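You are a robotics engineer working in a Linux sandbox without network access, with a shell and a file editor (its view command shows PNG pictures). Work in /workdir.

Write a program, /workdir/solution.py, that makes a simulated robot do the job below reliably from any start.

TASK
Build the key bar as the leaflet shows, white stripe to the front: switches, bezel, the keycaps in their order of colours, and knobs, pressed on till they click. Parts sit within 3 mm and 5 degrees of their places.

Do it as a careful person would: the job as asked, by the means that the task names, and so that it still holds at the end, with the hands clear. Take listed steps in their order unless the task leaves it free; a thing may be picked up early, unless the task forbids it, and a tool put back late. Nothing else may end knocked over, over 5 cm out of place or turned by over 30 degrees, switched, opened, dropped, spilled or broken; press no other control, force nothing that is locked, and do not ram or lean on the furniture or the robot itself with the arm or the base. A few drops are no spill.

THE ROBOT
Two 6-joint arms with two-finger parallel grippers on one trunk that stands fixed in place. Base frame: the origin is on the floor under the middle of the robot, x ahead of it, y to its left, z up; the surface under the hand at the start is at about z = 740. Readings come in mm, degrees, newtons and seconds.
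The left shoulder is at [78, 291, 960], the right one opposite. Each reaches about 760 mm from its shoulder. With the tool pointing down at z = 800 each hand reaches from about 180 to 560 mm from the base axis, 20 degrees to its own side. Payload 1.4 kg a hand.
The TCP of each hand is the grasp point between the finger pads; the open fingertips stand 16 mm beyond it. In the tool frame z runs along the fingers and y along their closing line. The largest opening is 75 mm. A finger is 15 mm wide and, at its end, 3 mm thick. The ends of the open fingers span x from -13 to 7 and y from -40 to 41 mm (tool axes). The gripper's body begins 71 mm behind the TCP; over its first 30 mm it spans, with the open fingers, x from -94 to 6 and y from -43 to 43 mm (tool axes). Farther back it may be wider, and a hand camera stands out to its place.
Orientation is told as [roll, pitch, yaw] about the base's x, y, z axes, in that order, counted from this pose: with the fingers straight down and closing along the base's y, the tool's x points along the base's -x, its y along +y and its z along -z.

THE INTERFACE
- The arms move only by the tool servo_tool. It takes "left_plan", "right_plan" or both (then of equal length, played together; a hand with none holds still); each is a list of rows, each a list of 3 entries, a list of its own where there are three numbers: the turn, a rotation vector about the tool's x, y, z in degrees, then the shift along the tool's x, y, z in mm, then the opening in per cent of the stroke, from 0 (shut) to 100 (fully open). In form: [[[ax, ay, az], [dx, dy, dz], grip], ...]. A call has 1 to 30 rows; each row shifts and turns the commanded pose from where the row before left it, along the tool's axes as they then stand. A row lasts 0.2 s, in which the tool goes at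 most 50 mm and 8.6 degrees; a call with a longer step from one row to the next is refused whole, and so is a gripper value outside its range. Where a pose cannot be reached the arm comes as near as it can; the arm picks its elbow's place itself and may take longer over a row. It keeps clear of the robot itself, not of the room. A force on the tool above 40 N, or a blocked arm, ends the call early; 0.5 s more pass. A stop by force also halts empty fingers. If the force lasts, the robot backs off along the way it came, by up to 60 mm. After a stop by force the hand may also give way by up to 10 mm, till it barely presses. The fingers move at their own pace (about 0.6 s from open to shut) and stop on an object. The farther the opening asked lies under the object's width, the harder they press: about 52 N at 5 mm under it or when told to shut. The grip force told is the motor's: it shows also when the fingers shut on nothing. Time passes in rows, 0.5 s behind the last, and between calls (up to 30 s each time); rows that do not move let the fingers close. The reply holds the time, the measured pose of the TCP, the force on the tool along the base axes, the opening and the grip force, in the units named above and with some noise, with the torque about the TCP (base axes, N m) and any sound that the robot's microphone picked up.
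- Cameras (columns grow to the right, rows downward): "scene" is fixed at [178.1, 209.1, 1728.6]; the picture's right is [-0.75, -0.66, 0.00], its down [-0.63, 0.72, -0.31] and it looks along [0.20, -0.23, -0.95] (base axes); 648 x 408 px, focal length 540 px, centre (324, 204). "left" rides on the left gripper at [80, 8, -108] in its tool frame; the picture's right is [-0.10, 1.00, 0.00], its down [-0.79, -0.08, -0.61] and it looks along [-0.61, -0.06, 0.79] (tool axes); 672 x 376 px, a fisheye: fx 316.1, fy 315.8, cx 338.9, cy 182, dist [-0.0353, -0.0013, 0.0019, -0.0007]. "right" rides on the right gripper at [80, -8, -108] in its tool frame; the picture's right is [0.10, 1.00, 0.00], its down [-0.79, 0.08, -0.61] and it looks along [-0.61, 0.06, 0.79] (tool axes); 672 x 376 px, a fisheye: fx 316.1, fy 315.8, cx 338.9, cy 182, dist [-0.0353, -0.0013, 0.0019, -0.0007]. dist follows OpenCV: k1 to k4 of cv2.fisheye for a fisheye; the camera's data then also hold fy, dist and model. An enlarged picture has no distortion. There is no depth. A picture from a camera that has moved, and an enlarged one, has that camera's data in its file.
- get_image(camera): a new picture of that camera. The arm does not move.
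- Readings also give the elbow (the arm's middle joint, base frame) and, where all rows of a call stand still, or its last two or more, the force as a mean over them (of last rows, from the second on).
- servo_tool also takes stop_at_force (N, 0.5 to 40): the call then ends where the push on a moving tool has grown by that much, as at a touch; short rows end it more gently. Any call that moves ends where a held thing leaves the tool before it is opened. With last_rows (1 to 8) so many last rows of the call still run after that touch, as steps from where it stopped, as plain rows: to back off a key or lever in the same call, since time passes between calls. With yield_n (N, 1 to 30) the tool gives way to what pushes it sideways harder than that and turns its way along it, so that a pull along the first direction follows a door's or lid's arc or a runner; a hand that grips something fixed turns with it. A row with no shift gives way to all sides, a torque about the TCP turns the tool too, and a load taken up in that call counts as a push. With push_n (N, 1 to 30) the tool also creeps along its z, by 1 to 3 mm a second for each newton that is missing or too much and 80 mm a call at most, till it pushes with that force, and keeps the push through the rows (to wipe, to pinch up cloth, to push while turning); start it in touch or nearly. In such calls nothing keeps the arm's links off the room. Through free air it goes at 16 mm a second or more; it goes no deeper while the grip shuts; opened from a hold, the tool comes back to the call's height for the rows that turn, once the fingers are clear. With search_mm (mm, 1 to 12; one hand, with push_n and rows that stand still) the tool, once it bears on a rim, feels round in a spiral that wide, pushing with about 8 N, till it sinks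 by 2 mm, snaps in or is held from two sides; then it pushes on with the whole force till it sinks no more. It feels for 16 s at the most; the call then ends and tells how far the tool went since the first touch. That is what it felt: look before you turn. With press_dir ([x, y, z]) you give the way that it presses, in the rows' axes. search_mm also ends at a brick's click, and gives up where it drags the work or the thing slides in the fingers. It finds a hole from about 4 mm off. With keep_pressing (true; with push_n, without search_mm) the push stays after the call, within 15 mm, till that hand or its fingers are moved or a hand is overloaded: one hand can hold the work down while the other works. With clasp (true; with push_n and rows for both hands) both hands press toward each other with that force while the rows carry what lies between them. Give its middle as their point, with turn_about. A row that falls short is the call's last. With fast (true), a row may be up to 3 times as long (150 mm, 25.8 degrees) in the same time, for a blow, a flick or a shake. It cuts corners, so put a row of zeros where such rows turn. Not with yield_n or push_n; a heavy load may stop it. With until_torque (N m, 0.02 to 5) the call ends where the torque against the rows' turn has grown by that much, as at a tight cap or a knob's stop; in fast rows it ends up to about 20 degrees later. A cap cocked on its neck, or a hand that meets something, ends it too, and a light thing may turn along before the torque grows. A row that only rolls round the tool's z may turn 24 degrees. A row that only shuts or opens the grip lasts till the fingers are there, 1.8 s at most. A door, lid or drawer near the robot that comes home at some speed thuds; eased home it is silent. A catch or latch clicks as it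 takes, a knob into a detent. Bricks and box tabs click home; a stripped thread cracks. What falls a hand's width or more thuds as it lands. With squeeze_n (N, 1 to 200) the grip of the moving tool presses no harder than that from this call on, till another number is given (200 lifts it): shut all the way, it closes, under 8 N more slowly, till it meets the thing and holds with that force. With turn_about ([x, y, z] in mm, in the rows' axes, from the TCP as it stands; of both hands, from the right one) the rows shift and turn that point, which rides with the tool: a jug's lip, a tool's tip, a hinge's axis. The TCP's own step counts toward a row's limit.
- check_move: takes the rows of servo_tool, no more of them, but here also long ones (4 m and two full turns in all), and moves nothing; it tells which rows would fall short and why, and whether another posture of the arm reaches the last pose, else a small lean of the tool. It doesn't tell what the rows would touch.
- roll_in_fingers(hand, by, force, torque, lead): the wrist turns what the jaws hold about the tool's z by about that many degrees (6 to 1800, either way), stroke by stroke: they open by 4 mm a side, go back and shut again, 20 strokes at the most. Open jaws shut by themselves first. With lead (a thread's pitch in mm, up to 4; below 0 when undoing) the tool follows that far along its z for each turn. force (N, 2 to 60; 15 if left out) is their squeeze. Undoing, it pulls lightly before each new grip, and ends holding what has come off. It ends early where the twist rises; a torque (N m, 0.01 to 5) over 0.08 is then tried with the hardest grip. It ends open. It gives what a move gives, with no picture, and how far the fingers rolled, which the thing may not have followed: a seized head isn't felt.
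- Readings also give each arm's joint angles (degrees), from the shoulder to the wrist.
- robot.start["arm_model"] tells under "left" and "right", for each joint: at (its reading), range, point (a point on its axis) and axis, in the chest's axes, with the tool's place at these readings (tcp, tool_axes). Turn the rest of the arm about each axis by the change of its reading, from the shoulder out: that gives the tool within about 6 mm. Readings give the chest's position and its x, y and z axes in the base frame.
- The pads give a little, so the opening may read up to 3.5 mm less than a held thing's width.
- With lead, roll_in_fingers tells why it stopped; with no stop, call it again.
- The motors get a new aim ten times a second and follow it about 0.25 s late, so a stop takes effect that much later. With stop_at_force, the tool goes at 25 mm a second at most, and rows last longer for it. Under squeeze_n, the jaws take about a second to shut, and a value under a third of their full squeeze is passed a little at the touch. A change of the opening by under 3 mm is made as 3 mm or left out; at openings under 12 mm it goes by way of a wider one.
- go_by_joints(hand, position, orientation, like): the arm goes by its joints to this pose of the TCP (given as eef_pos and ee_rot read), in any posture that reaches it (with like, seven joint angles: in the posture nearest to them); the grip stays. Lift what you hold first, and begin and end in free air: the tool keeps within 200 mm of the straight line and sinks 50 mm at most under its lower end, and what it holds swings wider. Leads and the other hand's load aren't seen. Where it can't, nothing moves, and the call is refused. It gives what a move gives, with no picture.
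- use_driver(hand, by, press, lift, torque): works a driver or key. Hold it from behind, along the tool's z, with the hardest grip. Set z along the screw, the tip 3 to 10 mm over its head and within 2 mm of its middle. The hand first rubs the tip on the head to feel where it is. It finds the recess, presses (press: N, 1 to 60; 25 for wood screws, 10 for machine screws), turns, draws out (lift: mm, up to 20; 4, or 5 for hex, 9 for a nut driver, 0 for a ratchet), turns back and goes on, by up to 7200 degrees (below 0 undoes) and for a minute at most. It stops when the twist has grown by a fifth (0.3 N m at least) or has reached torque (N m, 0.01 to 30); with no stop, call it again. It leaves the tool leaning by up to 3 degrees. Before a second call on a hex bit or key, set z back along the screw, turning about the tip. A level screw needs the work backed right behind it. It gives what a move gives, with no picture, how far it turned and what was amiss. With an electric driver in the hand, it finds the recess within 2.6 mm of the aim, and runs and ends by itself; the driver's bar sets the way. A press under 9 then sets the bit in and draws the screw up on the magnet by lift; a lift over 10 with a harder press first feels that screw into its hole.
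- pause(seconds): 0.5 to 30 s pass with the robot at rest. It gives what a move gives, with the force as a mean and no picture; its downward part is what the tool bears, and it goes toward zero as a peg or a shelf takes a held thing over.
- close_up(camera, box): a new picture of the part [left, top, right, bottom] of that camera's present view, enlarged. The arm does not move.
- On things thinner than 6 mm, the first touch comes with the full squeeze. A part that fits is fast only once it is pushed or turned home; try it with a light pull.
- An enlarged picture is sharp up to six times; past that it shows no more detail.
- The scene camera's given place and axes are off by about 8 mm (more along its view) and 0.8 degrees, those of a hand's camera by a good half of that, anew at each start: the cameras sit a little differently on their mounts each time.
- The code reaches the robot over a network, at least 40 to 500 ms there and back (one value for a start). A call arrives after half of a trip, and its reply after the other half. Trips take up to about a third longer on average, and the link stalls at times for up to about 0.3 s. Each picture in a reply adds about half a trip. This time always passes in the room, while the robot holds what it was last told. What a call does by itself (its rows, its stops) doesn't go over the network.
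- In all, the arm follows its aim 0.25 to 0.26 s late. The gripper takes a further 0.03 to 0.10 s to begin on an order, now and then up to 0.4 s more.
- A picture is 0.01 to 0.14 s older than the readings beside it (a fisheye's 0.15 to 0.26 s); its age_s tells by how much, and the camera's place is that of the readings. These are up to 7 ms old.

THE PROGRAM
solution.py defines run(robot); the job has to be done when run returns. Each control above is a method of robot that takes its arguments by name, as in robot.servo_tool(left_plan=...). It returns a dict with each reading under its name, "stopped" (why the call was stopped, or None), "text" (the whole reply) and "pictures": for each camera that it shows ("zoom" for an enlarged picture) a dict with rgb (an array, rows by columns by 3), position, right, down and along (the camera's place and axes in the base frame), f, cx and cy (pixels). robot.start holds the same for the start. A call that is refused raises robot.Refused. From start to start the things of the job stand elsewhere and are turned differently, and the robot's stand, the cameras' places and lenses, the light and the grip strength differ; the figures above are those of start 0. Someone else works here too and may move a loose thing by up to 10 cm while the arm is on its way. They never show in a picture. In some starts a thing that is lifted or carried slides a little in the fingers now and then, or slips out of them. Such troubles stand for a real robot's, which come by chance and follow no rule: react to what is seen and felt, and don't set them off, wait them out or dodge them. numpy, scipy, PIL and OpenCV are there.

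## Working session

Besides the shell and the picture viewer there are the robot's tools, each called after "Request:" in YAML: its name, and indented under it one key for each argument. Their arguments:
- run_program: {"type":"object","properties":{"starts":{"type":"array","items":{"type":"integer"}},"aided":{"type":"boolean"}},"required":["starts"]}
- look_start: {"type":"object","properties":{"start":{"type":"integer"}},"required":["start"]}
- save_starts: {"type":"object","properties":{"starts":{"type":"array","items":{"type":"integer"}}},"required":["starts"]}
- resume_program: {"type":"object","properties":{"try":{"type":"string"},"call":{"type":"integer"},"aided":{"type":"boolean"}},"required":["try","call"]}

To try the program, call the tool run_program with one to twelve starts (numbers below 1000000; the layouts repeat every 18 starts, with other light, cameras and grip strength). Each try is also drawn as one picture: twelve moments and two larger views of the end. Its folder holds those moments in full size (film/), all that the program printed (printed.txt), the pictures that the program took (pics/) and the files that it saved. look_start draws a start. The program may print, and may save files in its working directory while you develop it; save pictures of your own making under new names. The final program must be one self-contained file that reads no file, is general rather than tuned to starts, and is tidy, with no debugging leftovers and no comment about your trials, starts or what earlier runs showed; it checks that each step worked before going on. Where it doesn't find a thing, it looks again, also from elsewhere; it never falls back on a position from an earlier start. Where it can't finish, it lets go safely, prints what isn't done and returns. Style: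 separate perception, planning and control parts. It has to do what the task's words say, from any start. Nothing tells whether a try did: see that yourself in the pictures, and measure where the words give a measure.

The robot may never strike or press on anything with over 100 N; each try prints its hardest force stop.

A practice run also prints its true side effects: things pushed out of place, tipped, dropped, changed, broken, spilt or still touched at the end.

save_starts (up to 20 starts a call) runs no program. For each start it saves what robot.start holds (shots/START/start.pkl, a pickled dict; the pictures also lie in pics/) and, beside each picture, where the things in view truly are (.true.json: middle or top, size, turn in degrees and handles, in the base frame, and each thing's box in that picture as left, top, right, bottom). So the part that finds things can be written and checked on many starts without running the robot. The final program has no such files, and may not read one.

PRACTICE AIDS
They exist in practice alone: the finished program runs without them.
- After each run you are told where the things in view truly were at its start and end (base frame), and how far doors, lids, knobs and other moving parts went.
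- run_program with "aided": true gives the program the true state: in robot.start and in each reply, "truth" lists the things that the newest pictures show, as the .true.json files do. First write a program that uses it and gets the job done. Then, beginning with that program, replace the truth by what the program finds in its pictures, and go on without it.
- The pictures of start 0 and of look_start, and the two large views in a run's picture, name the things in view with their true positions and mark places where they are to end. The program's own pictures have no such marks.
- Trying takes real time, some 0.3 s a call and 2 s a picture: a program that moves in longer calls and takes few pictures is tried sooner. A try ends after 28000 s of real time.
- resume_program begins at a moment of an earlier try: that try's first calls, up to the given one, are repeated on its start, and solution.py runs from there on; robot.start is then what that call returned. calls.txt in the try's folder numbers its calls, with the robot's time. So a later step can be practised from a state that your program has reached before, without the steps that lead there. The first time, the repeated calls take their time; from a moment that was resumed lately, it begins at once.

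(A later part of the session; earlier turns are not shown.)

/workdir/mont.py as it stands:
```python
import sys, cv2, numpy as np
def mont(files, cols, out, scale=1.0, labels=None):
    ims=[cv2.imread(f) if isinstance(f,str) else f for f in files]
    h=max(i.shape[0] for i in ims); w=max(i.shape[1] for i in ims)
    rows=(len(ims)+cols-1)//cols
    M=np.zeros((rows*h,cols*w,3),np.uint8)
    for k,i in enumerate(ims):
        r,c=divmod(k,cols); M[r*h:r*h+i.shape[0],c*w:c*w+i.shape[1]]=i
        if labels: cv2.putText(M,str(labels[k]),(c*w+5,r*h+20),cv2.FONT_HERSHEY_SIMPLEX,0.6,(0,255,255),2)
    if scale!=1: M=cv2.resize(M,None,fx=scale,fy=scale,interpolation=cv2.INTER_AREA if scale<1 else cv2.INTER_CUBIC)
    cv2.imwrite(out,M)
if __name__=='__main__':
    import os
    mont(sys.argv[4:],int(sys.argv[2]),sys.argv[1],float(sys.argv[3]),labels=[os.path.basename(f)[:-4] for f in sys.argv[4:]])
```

View /workdir/view/a.png

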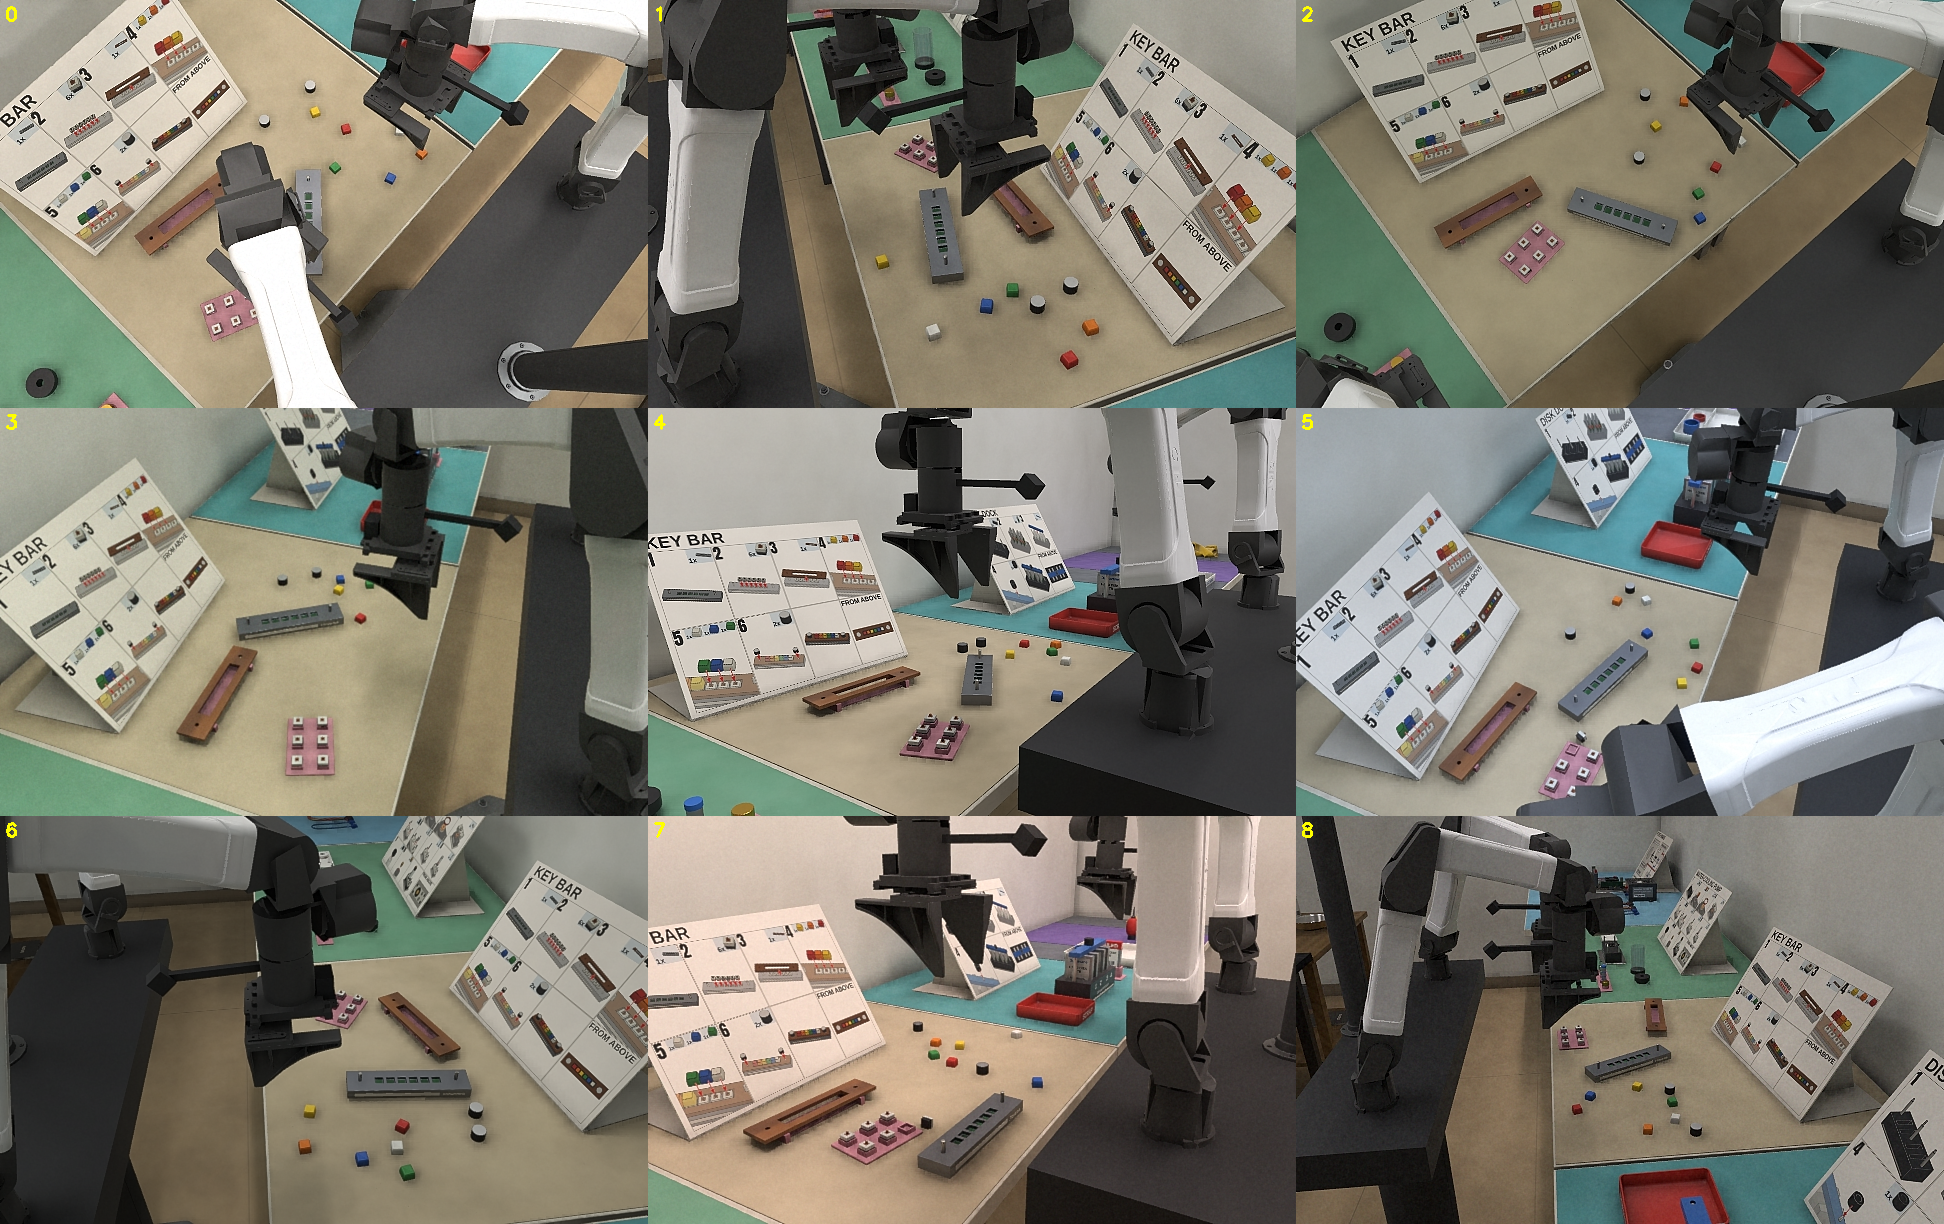

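View /workdir/view/b.png

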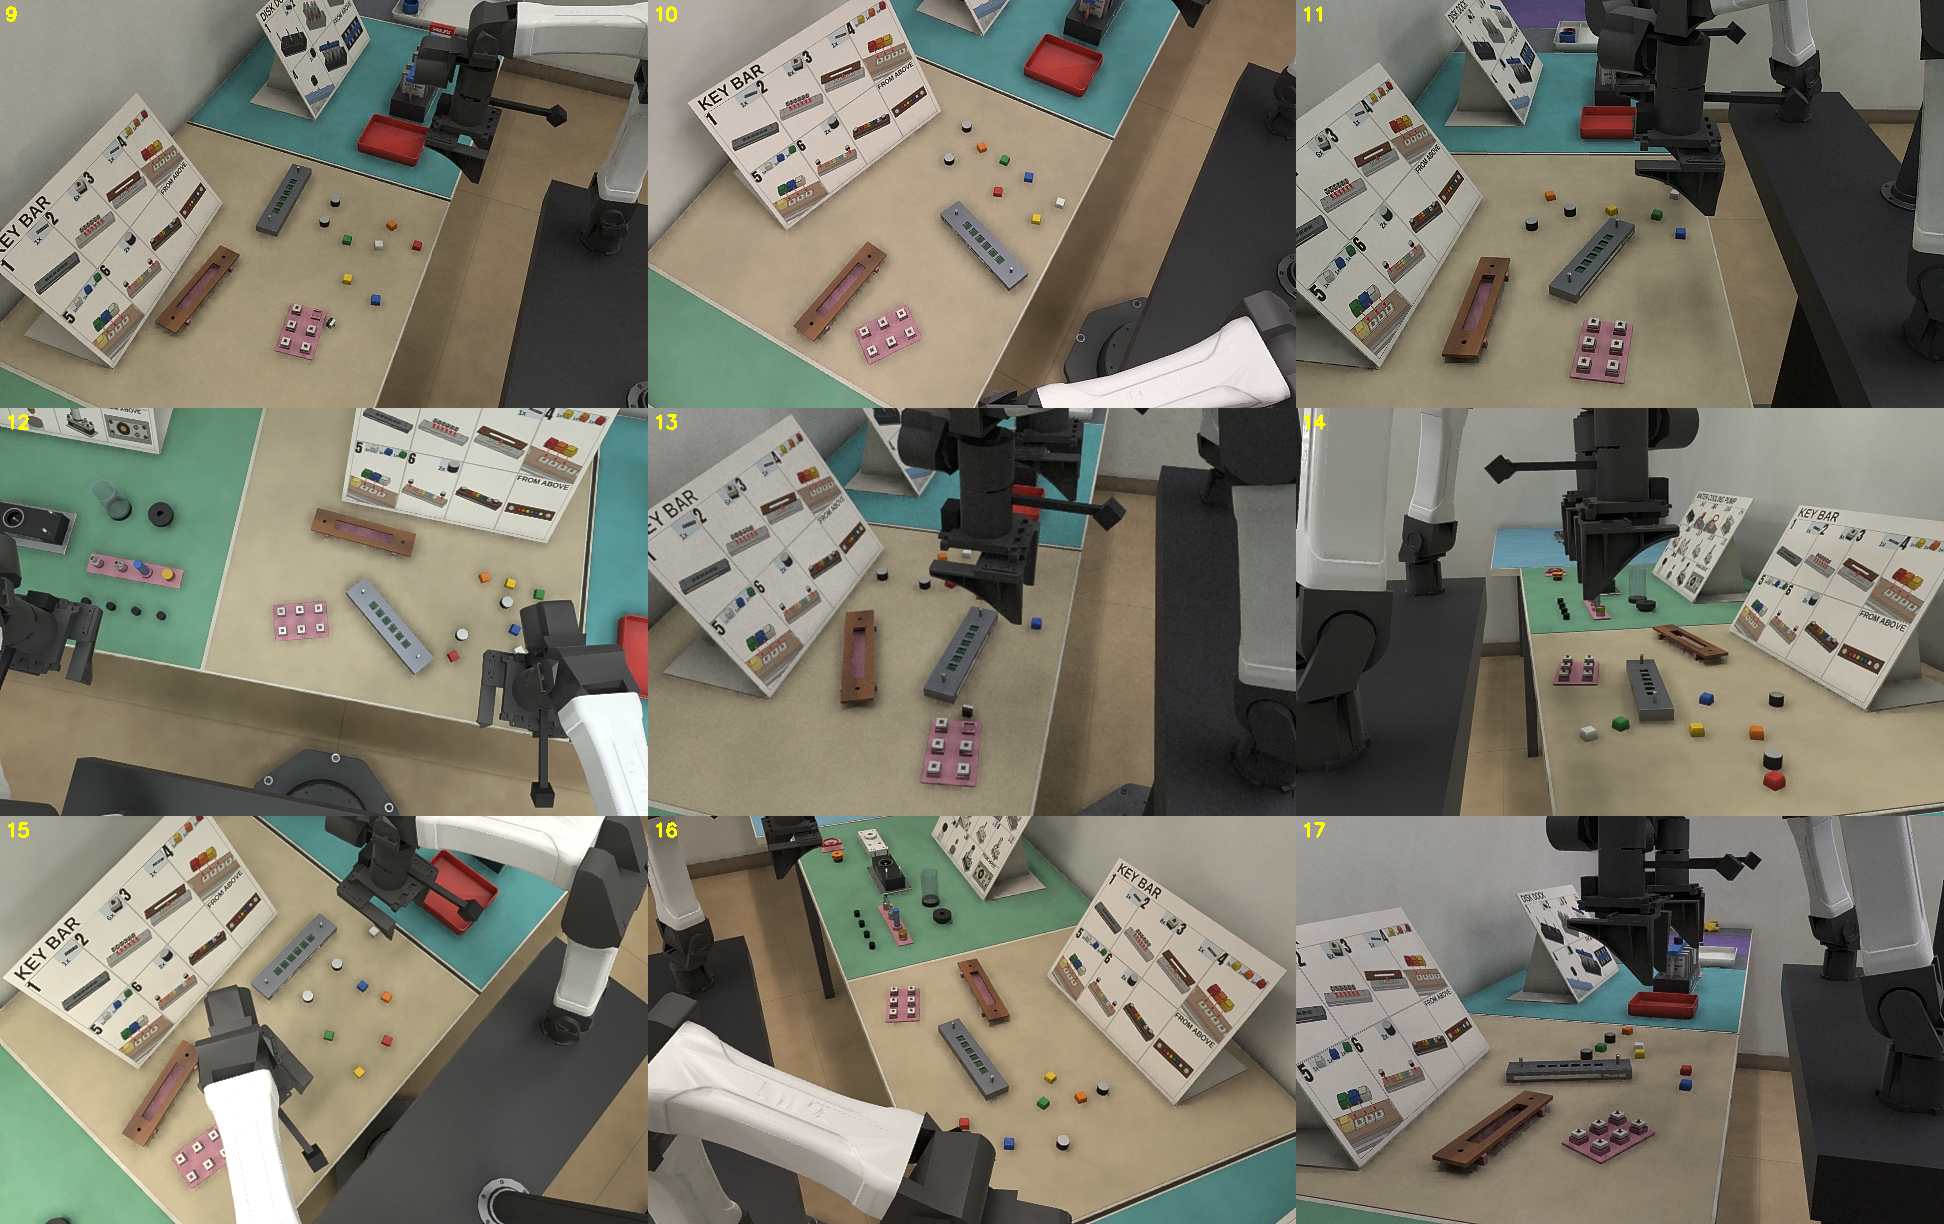

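```bash
cd /workdir; grep -h -A0 -o '{"name": "key switch"[^}]*}' shots/5/pics/000_scene.true.json shots/7/pics/000_scene.true.json shots/9/pics/000_scene.true.json shots/13/pics/000_scene.true.json | grep -v '"tilt": 0'; cat > solution.py <<'E'
import numpy as np, time
def run(robot):
    print([a for a in dir(robot) if not a.startswith('_')])
    for box in ([0,110,140,210],[120,100,260,200],[0,200,140,310],[120,180,260,280],[290,235,370,305],[240,295,330,360],[150,245,280,315],[290,215,430,305]):
        t=time.time()
        r=robot.close_up(camera='scene',box=box)
        print(time.time()-t, r['text'], {k:(v if k!='rgb' else v.shape) for k,v in r['pictures']['zoom'].items()})
    t=time.time()
    r=robot.servo_tool(left_plan=[[[0,0,0],[0,0,10],100]])
    print(time.time()-t, r['text'], r.keys(), r['pictures'].keys())
    print(r.get('truth'))
    t=time.time()
    r=robot.pause(seconds=0.5)
    print(time.time()-t, r['text'], r.keys(), r['pictures'].keys())
    r=robot.check_move(left_plan=[[[0,0,0],[0,0,10],100],[[0,0,0],[-600,0,10],100]])
    print(r)
    r=robot.get_image(camera='left')
    print(r['text'], r.keys())
E
```

```text
{"name": "key switch", "centre": [512.0, 150.0, 748.0], "size": [16.0, 16.0, 15.0], "yaw": 67.0, "tilt": 78, "foot_top_z": [739.0, 757.0], "box": [280, 323, 291, 335]}
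--
{"name": "key switch", "centre": [396.0, 242.0, 748.0], "size": [16.0, 16.0, 15.0], "yaw": -3.0, "tilt": 95, "foot_top_z": [739.0, 756.0], "box": [273, 300, 285, 314]}
--
{"name": "key switch", "centre": [473.0, -6.0, 748.0], "size": [16.0, 16.0, 15.0], "yaw": 79.0, "tilt": 95, "foot_top_z": [739.0, 756.0], "box": [326, 317, 336, 329]}
--
{"name": "key switch", "centre": [414.0, 211.0, 748.0], "size": [16.0, 16.0, 15.0], "yaw": -92.0, "tilt": 95, "foot_top_z": [739.0, 756.0], "box": [314, 296, 325, 310]}
```

Request:
run_program:
  starts: [4]
  aided: true

```text
start 4: the program ran to its end; ended at 6 s after 12 calls; force stops 0; side effects: none; picture: runs/003_start4/film.png
truly, at the start (base frame, mm): key bar case middle [445.0, 63.0, 758.0], turned -59.0 degrees; wooden bezel middle [573.0, 211.0, 756.0], turned -99.0 degrees; key switch middle [344.0, 305.0, 755.0], turned -69.0 degrees; key switch middle [357.0, 272.0, 755.0], turned -69.0 degrees; key switch middle [370.0, 238.0, 755.0], turned -69.0 degrees; key switch middle [379.0, 319.0, 755.0], turned -69.0 degrees; key switch middle [392.0, 285.0, 755.0], turned -69.0 degrees; key switch middle [405.0, 252.0, 755.0], turned -69.0 degrees; red keycap middle [481.0, -174.0, 746.0], turned -81.0 degrees; orange keycap middle [422.0, -205.0, 746.0], turned -107.0 degrees; yellow keycap middle [470.0, -93.0, 746.0], turned -63.0 degrees; green keycap middle [407.0, -155.0, 746.0], turned -125.0 degrees; blue keycap middle [298.0, 55.0, 746.0], turned -164.0 degrees; white keycap middle [360.0, -117.0, 746.0], turned -79.0 degrees; black volume knob middle [571.0, -72.0, 748.0], turned -85.0 degrees; black volume knob middle [559.0, -125.0, 748.0], turned -98.0 degrees
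truly, at the end (base frame, mm): key bar case middle [445.0, 63.0, 758.0], turned -59.0 degrees; wooden bezel middle [573.0, 211.0, 756.0], turned -99.0 degrees; key switch middle [344.0, 305.0, 755.0], turned -69.0 degrees; key switch middle [357.0, 272.0, 755.0], turned -69.0 degrees; key switch middle [370.0, 238.0, 755.0], turned -69.0 degrees; key switch middle [379.0, 319.0, 755.0], turned -69.0 degrees; key switch middle [392.0, 285.0, 755.0], turned -69.0 degrees; key switch middle [405.0, 252.0, 755.0], turned -69.0 degrees; red keycap middle [481.0, -174.0, 746.0], turned -81.0 degrees; orange keycap middle [422.0, -205.0, 746.0], turned -107.0 degrees; yellow keycap middle [470.0, -93.0, 746.0], turned -63.0 degrees; green keycap middle [407.0, -155.0, 746.0], turned -125.0 degrees; blue keycap middle [298.0, 55.0, 746.0], turned -164.0 degrees; white keycap middle [360.0, -117.0, 746.0], turned -79.0 degrees; black volume knob middle [571.0, -72.0, 748.0], turned -85.0 degrees; black volume knob middle [559.0, -125.0, 748.0], turned -98.0 degrees
joint 4 at its end (1 is at the shoulder); short by 455.0 mm and 0.0 degrees; no clear posture reaches the last pose from here)', 'truth': [{'name': 'key bar case', 'centre': [445.0, 63.0, 758.0], 'size': [204.0, 48.0, 37.0], 'yaw': -59.0, 'tilt': 0, 'foot_top_z': [740.0, 777.0]}, {'name': 'wooden bezel', 'centre': [573.0, 211.0, 756.0], 'size': [204.0, 48.0, 6.0], 'yaw': -99.0, 'tilt': 0, 'foot_top_z': [753.0, 759.0]}, {'name': 'key switch', 'centre': [344.0, 305.0, 755.0], 'size': [16.0, 16.0, 15.0], 'yaw': -69.0, 'tilt': 0, 'foot_top_z': [747.0, 762.0]}, {'name': 'key switch', 'centre': [357.0, 272.0, 755.0], 'size': [16.0, 16.0, 15.0], 'yaw': -69.0, 'tilt': 0, 'foot_top_z': [747.0, 762.0]}, {'name': 'key switch',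 'centre': [370.0, 238.0, 755.0], 'size': [16.0, 16.0, 15.0], 'yaw': -69.0, 'tilt': 0, 'foot_top_z': [747.0, 762.0]}, {'name': 'key switch', 'centre': [379.0, 319.0, 755.0], 'size': [16.0, 16.0, 15.0], 'yaw': -69.0, 'tilt': 0, 'foot_top_z': [747.0, 762.0]}, {'name': 'key switch', 'centre': [392.0, 285.0, 755.0], 'size': [16.0, 16.0, 15.0], 'yaw': -69.0, 'tilt': 0, 'foot_top_z': [747.0, 762.0]}, {'name': 'key switch', 'centre': [405.0, 252.0, 755.0], 'size': [16.0, 16.0, 15.0], 'yaw': -69.0, 'tilt': 0, 'foot_top_z': [747.0, 762.0]}, {'name': 'red keycap', 'centre': [481.0, -174.0, 746.0], 'size': [18.0, 18.0, 13.0], 'yaw': -81.0, 'tilt': 0, 'foot_top_z': [740.0, 753.0]}, {'name': 'orange keycap', 'centre': [422.0, -205.0, 746.0], 'size': [18.0, 18.0, 13.0], 'yaw': -107.0, 'tilt': 0, 'foot_top_z': [740.0, 753.0]}, {'name': 'yellow keycap', 'centre': [470.0, -93.0, 746.0], 'size': [18.0, 18.0, 13.0], 'yaw': -63.0, 'tilt': 0, 'foot_top_z': [740.0, 753.0]}, {'name': 'green keycap', 'centre': [407.0, -155.0, 746.0], 'size': [18.0, 18.0, 13.0], 'yaw': -125.0, 'tilt': 0, 'foot_top_z': [740.0, 753.0]}, {'name': 'blue keycap', 'centre': [298.0, 55.0, 746.0], 'size': [18.0, 18.0, 13.0], 'yaw': -164.0, 'tilt': 0, 'foot_top_z': [740.0, 753.0]}, {'name': 'white keycap', 'centre': [360.0, -117.0, 746.0], 'size': [18.0, 18.0, 13.0], 'yaw': -79.0, 'tilt': 0, 'foot_top_z': [740.0, 753.0]}, {'name': 'black volume knob', 'centre': [571.0, -72.0, 748.0], 'size': [22.0, 22.0, 17.0], 'yaw': -85.0, 'tilt': 0, 'foot_top_z': [740.0, 757.0]}, {'name': 'black volume knob', 'centre': [559.0, -125.0, 748.0], 'size': [22.0, 22.0, 17.0], 'yaw': -98.0, 'tilt': 0, 'foot_top_z': [740.0, 757.0]}], 'pictures': {}}
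taken dict_keys(['stopped', 'text', 'taken', 'truth', 'pictures'])
```

```bash
cd /workdir; ls runs/003_start4 runs/003_start4/*/; cut -c1-700 runs/003_start4/printed.txt | head -90; cat runs/003_start4/calls.txt
```

```text
runs/003_start4:
calls.txt
film
film.png
pics
printed.txt
solution.py

runs/003_start4/film/:
00_0s.png
01_0s.png
02_0s.png
03_5s.png
04_5s.png
05_5s.png
06_5s.png
07_5s.png
08_5s.png
09_6s.png
10_6s.png
11_6s.png

runs/003_start4/pics/:
000_left.json
000_left.png
000_right.json
000_right.png
000_scene.json
000_scene.png
001_zoom.json
001_zoom.png
002_zoom.json
002_zoom.png
003_zoom.json
003_zoom.png
004_zoom.json
004_zoom.png
005_zoom.json
005_zoom.png
006_zoom.json
006_zoom.png
007_zoom.json
007_zoom.png
008_zoom.json
008_zoom.png
013_left.json
013_left.png
['Refused', 'start']
0.4458920955657959 4.08 times; it has an f, cx and cy of its own {'position': array([ -46.2,  831.4, 1089.1]), 'right': array([-0.8399, -0.5428,  0.    ]), 'down': array([-0.1252,  0.1937, -0.973 ]), 'along': array([ 0.5282, -0.8172, -0.2307]), 'f': 2277.8, 'cx': 1321.9, 'cy': 383.5, 'age_s': 0.119, 'rgb': (408, 648, 3)}
0.5146057605743408 4.08 times; it has an f, cx and cy of its own {'position': array([ -46.2,  831.4, 1089.1]), 'right': array([-0.8399, -0.5428,  0.    ]), 'down': array([-0.1252,  0.1937, -0.973 ]), 'along': array([ 0.5282, -0.8172, -0.2307]), 'f': 2277.8, 'cx': 870.7, 'cy': 424.3, 'age_s': 0.118, 'rgb': (408, 648, 3)}
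0.5060598850250244 3.71 times; it has an f, cx and cy of its own {'position': array([ -46.2,  831.4, 1089.1]), 'right': array([-0.8399, -0.5428,  0.    ]), 'down': array([-0.1252,  0.1937, -0.973 ]), 'along': array([ 0.5282, -0.8172, -0.2307]), 'f': 2070.7, 'cx': 1201.7, 'cy': 14.8, 'age_s': 0.061, 'rgb': (408, 648, 3)}
0.46155309677124023 4.08 times; it has an f, cx and cy of its own {'position': array([ -46.2,  831.4, 1089.1]), 'right': array([-0.8399, -0.5428,  0.    ]), 'down': array([-0.1252,  0.1937, -0.973 ]), 'along': array([ 0.5282, -0.8172, -0.2307]), 'f': 2277.8, 'cx': 870.7, 'cy': 97.9, 'age_s': 0.117, 'rgb': (408, 648, 3)}
0.4770205020904541 5.83 times; it has an f, cx and cy of its own {'position': array([ -46.2,  831.4, 1089.1]), 'right': array([-0.8399, -0.5428,  0.    ]), 'down': array([-0.1252,  0.1937, -0.973 ]), 'along': array([ 0.5282, -0.8172, -0.2307]), 'f': 3254.0, 'cx': 289.0, 'cy': -180.7, 'age_s': 0.1, 'rgb': (408, 648, 3)}
0.4819304943084717 6.28 times; it has an f, cx and cy of its own {'position': array([ -46.2,  831.4, 1089.1]), 'right': array([-0.8399, -0.5428,  0.    ]), 'down': array([-0.1252,  0.1937, -0.973 ]), 'along': array([ 0.5282, -0.8172, -0.2307]), 'f': 3504.3, 'cx': 568.8, 'cy': -571.2, 'age_s': 0.099, 'rgb': (408, 648, 3)}
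0.5164520740509033 4.98 times; it has an f, cx and cy of its own {'position': array([ -46.2,  831.4, 1089.1]), 'right': array([-0.8399, -0.5428,  0.    ]), 'down': array([-0.1252,  0.1937, -0.973 ]), 'along': array([ 0.5282, -0.8172, -0.2307]), 'f': 2782.9, 'cx': 867.3, 'cy': -174.8, 'age_s': 0.108, 'rgb': (408, 648, 3)}
0.53131103515625 4.53 times; it has an f, cx and cy of its own {'position': array([ -46.2,  831.4, 1089.1]), 'right': array([-0.8399, -0.5428,  0.    ]), 'down': array([-0.1252,  0.1937, -0.973 ]), 'along': array([ 0.5282, -0.8172, -0.2307]), 'f': 2530.9, 'cx': 160.8, 'cy': -49.9, 'age_s': 0.061, 'rgb': (408, 648, 3)}
0.6873652935028076 time_s: 4.2
left_eef_pos: [341.5, 245.2, 954.1]
left_ee_rot: [-0.4, -0.4, 0.0]
left_force: [0.4, -0.6, 2.1]
left_ft_torque: [0.0, 0.05, 0.01]
left_gripper_width: 75.0
left_grip_force: 0.1
left_joint angles: [9.4, 12.4, 0.0, 96.6, 70.5, 89.6, 9.4]
left_elbow: [136.0, 288.1, 1218.1]
right_eef_pos: [280.5, -433.7, 958.7]
right_ee_rot: [-1.0, 0.8, -0.2]
right_force: [0.4, -0.1, -0.3]
right_ft_torque: [-0.02, -0.01, 0.0]
right_gripper_width: 75.0
right_grip_force: 0.1
right_joint angles: [-26.1, 5.8, 0.0, 103.4, 71.1, 91.2, -25.9]
right_elbow: [102.3, -321.0, 1223.0]
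left joints allow a turn about the tool's z of: [130.0, -110.0]
chest position: [0.1, 0.1, 959.9]
chest axes: [[1.0, 0.0, 0.0], [0.0, 1.0, 0.0], [0.0, 0.0, 1.0]] dict_keys(['stopped', 'text', 'time_s', 'left_eef_pos', 'left_ee_rot', 'left_force', 'left_ft_torque', 'left_gripper_width', 'left_grip_force', 'left_joint angles', 'left_elbow', 'right_eef_pos', 'right_ee_rot', 'right_force', 'right_ft_torque', 'right_gripper_width', 'right_grip_force', 'right_joint angles', 'right_elbow', "left joints allow a turn about the tool's z of", 'chest position', 'chest axes', 'truth', 'pictures']) dict_keys([])
[{'name': 'key bar case', 'centre': [445.0, 63.0, 758.0], 'size': [204.0, 48.0, 37.0], 'yaw': -59.0, 'tilt': 0, 'foot_top_z': [740.0, 777.0]}, {'name': 'wooden bezel', 'centre': [573.0, 211.0, 756.0], 'size': [204.0, 48.0, 6.0], 'yaw': -99.0, 'tilt': 0, 'foot_top_z': [753.0, 759.0]}, {'name': 'key switch', 'centre': [344.0, 305.0, 755.0], 'size': [16.0, 16.0, 15.0], 'yaw': -69.0, 'tilt': 0, 'foot_top_z': [747.0, 762.0]}, {'name': 'key switch', 'centre': [357.0, 272.0, 755.0], 'size': [16.0, 16.0, 15.0], 'yaw': -69.0, 'tilt': 0, 'foot_top_z': [747.0, 762.0]}, {'name': 'key switch', 'centre': [370.0, 238.0, 755.0], 'size': [16.0, 16.0, 15.0], 'yaw': -69.0, 'tilt': 0, 'foot_top_z': [747.0, 762.
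0.7068207263946533 time_s: 5.4
left_eef_pos: [341.3, 244.9, 954.2]
left_ee_rot: [-0.4, -0.4, 0.0]
left_force: [0.6, -0.6, 0.5]
left_mean force: [0.34, -0.15, 0.23]
left_ft_torque: [0.0, 0.01, 0.01]
left_gripper_width: 75.0
left_grip_force: 0.1
left_joint angles: [9.4, 12.4, 0.0, 96.6, 70.5, 89.6, 9.4]
left_elbow: [135.9, 287.0, 1217.9]
right_eef_pos: [280.5, -433.7, 958.7]
right_ee_rot: [-1.0, 0.8, -0.2]
right_force: [-0.5, -0.3, -0.1]
right_mean force: [0.3, 0.17, 0.06]
right_ft_torque: [0.02, 0.0, -0.03]
right_gripper_width: 75.0
right_grip_force: 0.1
right_joint angles: [-26.1, 5.8, 0.0, 103.4, 71.1, 91.2, -25.9]
right_elbow: [102.3, -321.0, 1223.0]
chest position: [0.1, 0.1, 959.9]
chest axes: [[1.0, 0.0, 0.0], [0.0, 1.0, 0.0], [0.0, 0.0, 1.0]] dict_keys(['stopped', 'text', 'time_s', 'left_eef_pos', 'left_ee_rot', 'left_force', 'left_mean force', 'left_ft_torque', 'left_gripper_width', 'left_grip_force', 'left_joint angles', 'left_elbow', 'right_eef_pos', 'right_ee_rot', 'right_force', 'right_mean force', 'right_ft_torque', 'right_gripper_width', 'right_grip_force', 'right_joint angles', 'right_elbow', 'chest position', 'chest axes', 'truth', 'pictures']) dict_keys([])
{'stopped': None, 'text': 'left hand would fall short: row 2 (row 2: joint 4 at its end (1 is at the shoulder); short by 455.0 mm and 0.0 degrees; no clear posture reaches the last pose from here)', 'left hand would fall short': 'row 2 (row 2: joint 4 at its end (1 is at the shoulder); short by 455.0 mm and 0.0 degrees; no clear posture reaches the last pose from here)', 'truth': [{'name': 'key bar case', 'centre': [445.0, 63.0, 758.0], 'size': [204.0, 48.0, 37.0], 'yaw': -59.0, 'tilt': 0, 'foot_top_z': [740.0, 777.0]}, {'name': 'wooden bezel', 'centre': [573.0, 211.0, 756.0], 'size': [204.0, 48.0, 6.0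], 'yaw': -99.0, 'tilt': 0, 'foot_top_z': [753.0, 759.0]}, {'name': 'key switch', 'centre':
taken dict_keys(['stopped', 'text', 'taken', 'truth', 'pictures'])
1 0.1 s close_up
2 0.6 s close_up
3 1.0 s close_up
4 1.4 s close_up
5 1.8 s close_up
6 2.2 s close_up
7 2.6 s close_up
8 3.0 s close_up
9 4.2 s servo_tool
10 5.4 s pause
11 5.7 s check_move
12 6.0 s get_image
```

```bash
cd /workdir; python3 mont.py view/a.png 2 1.3 runs/003_start4/pics/00[1-4]_zoom.png;  python3 mont.py view/b.png 2 1.3 runs/003_start4/pics/00[5-8]_zoom.png
```

```text
(no output)
```

View /workdir/view/a.png

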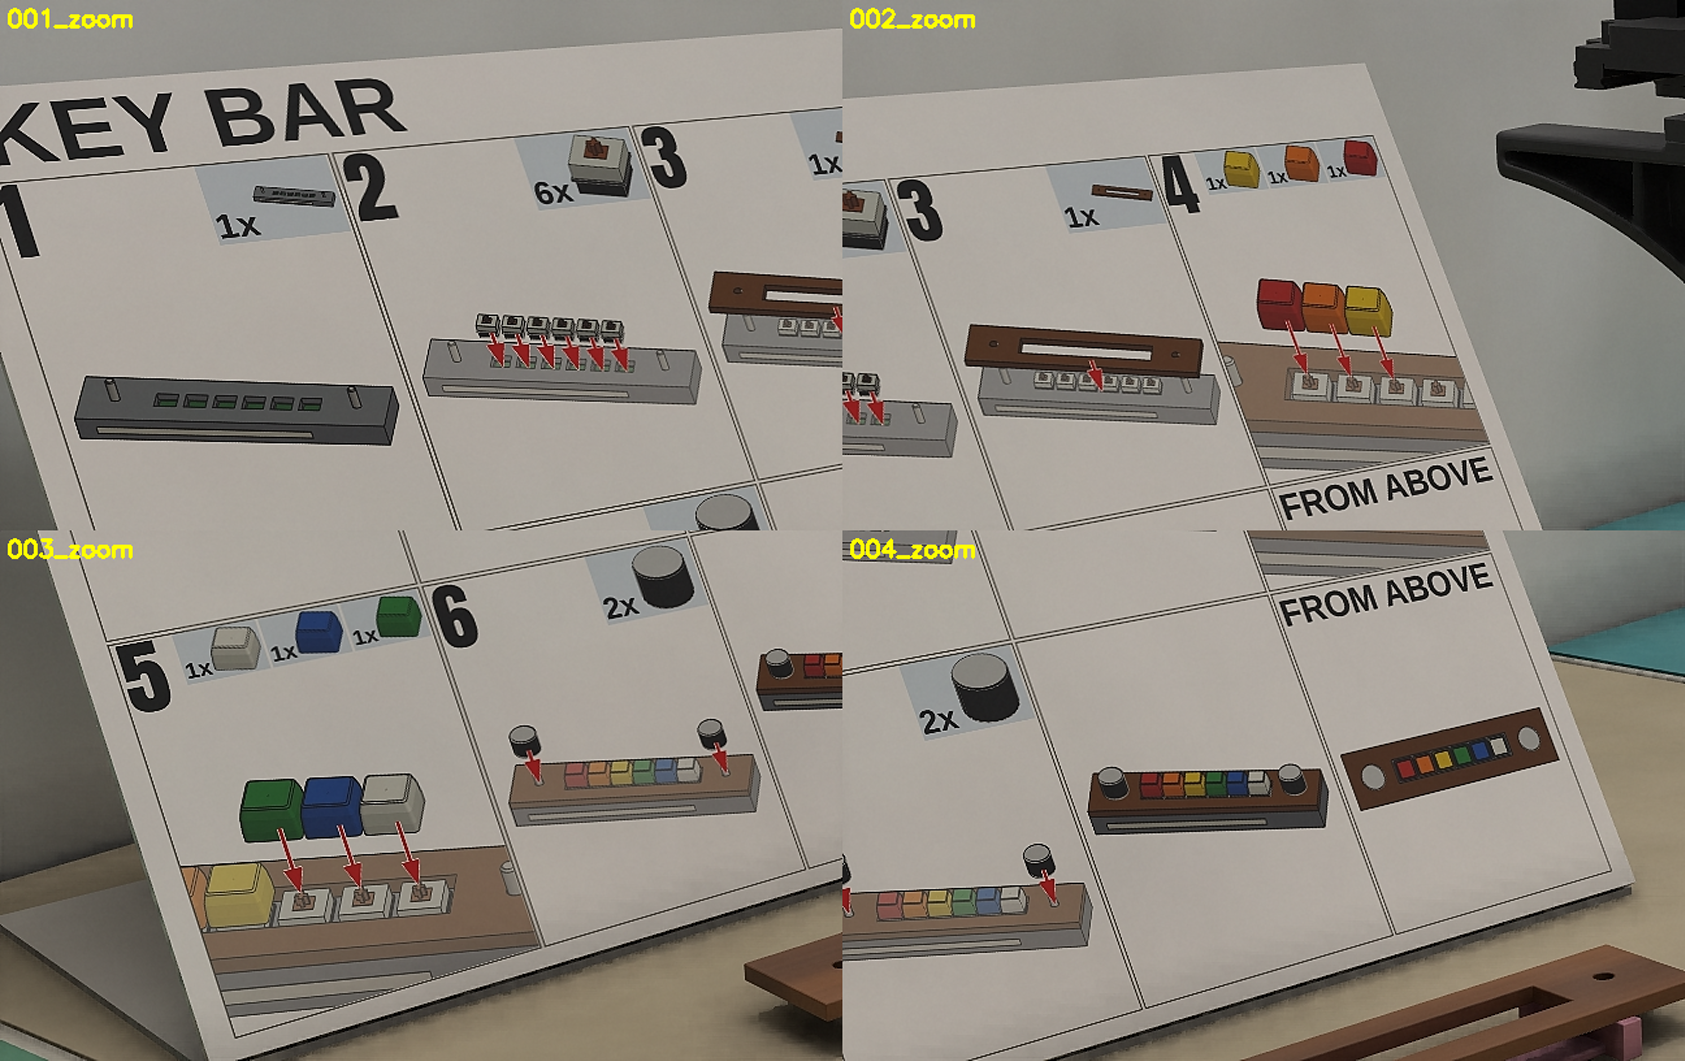

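View /workdir/view/b.png

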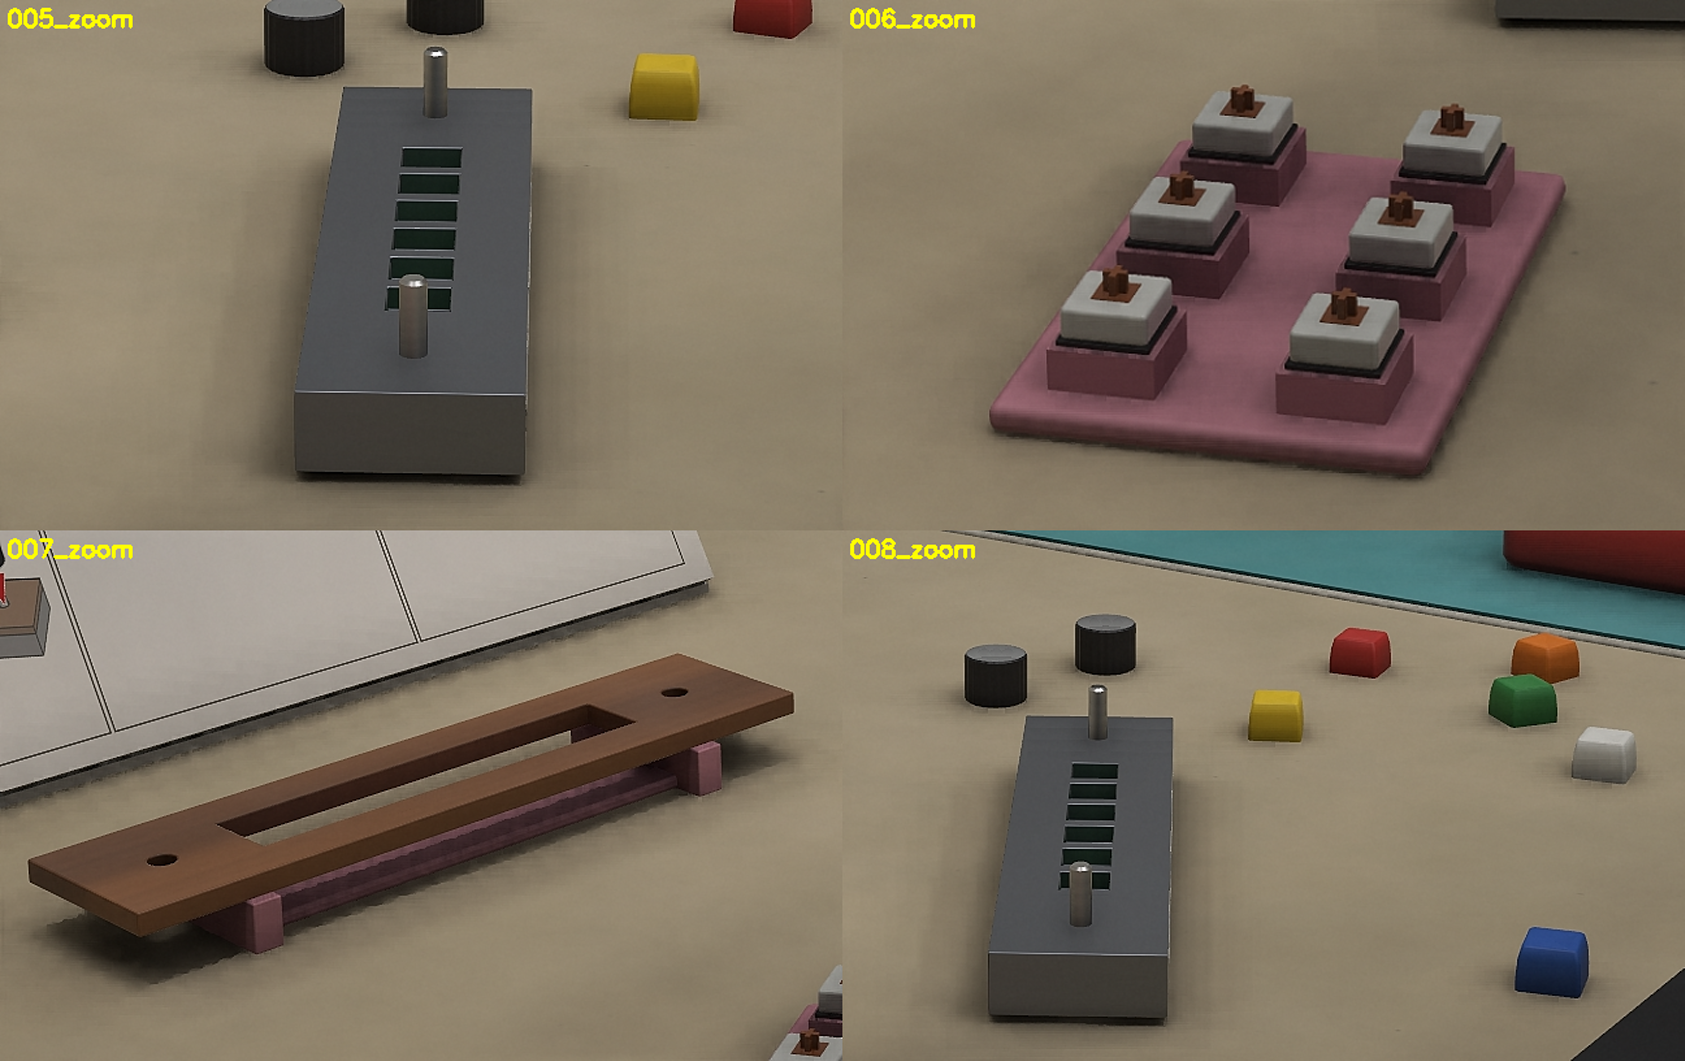

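View /workdir/runs/003_start4/film.png

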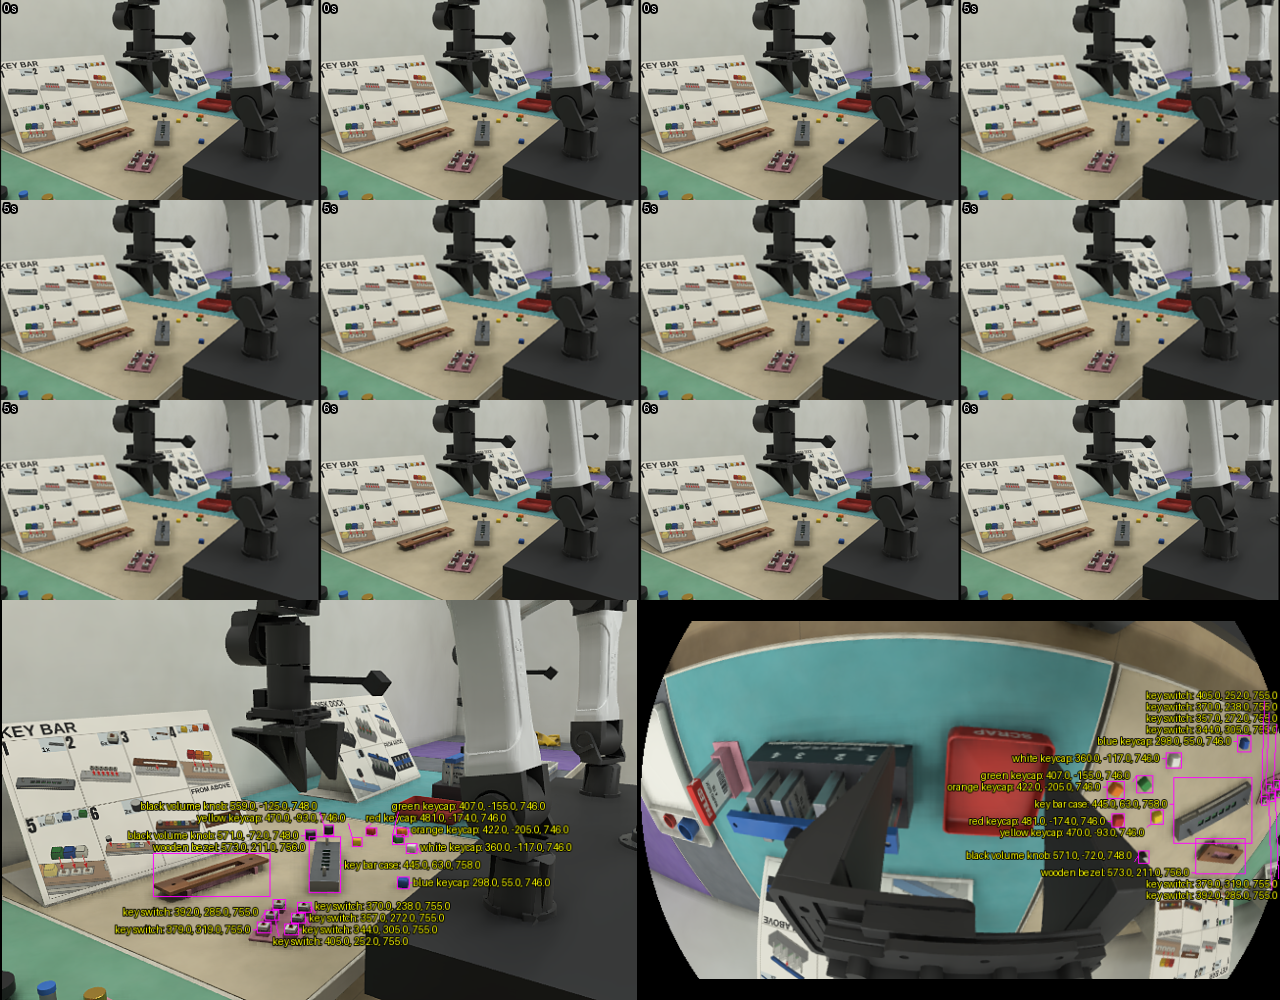

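```bash
cd /workdir; cat > solution.py <<'E'
import numpy as np, time, pickle, os
def run(robot):
    print(os.getcwd(), os.cpu_count())
    log=[]
    def mv(rows,**k):
        t=time.time()
        r=robot.servo_tool(left_plan=rows,**k)
        print(len(rows),np.sum([x[0] for x in rows],0),np.sum([x[1] for x in rows],0),'->',r['time_s'],r['left_eef_pos'],r['left_ee_rot'],r['left_joint angles'],r['left_force'],r['stopped'],round(time.time()-t,2))
        return r
    Z=[0,0,0]
    print(robot.start['left_eef_pos'],robot.start['left_ee_rot'])
    for i in range(3): mv([[Z,Z,100]])
    for ax in range(3):
        for sg in (1,-1):
            for i in range(6):
                d=[0,0,0]; d[ax]=sg*1.0
                mv([[Z,d,100]])
    mv([[Z,[-20,-20,25],100]]*4)
    for i in range(2): mv([[Z,Z,100]])
    for ax in range(3):
        for sg in (1,-1):
            for i in range(4):
                d=[0,0,0]; d[ax]=sg*1.0
                mv([[d,Z,100]])
    robot.get_image(camera='left')
    for box in ([280,80,400,150],[180,100,500,280],[500,20,640,100]):
        r=robot.close_up(camera='left',box=box)
        print(r['text'], {k:(v if k!='rgb' else v.shape) for k,v in r['pictures']['zoom'].items()})
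    mv([[Z,Z,0]])
    r=robot.get_image(camera='left')
    print({k:(v if k!='rgb' else v.shape) for k,v in r['pictures']['left'].items()})
    r=robot.close_up(camera='left',box=[280,130,400,200])
E
```

```text
(no output)
```

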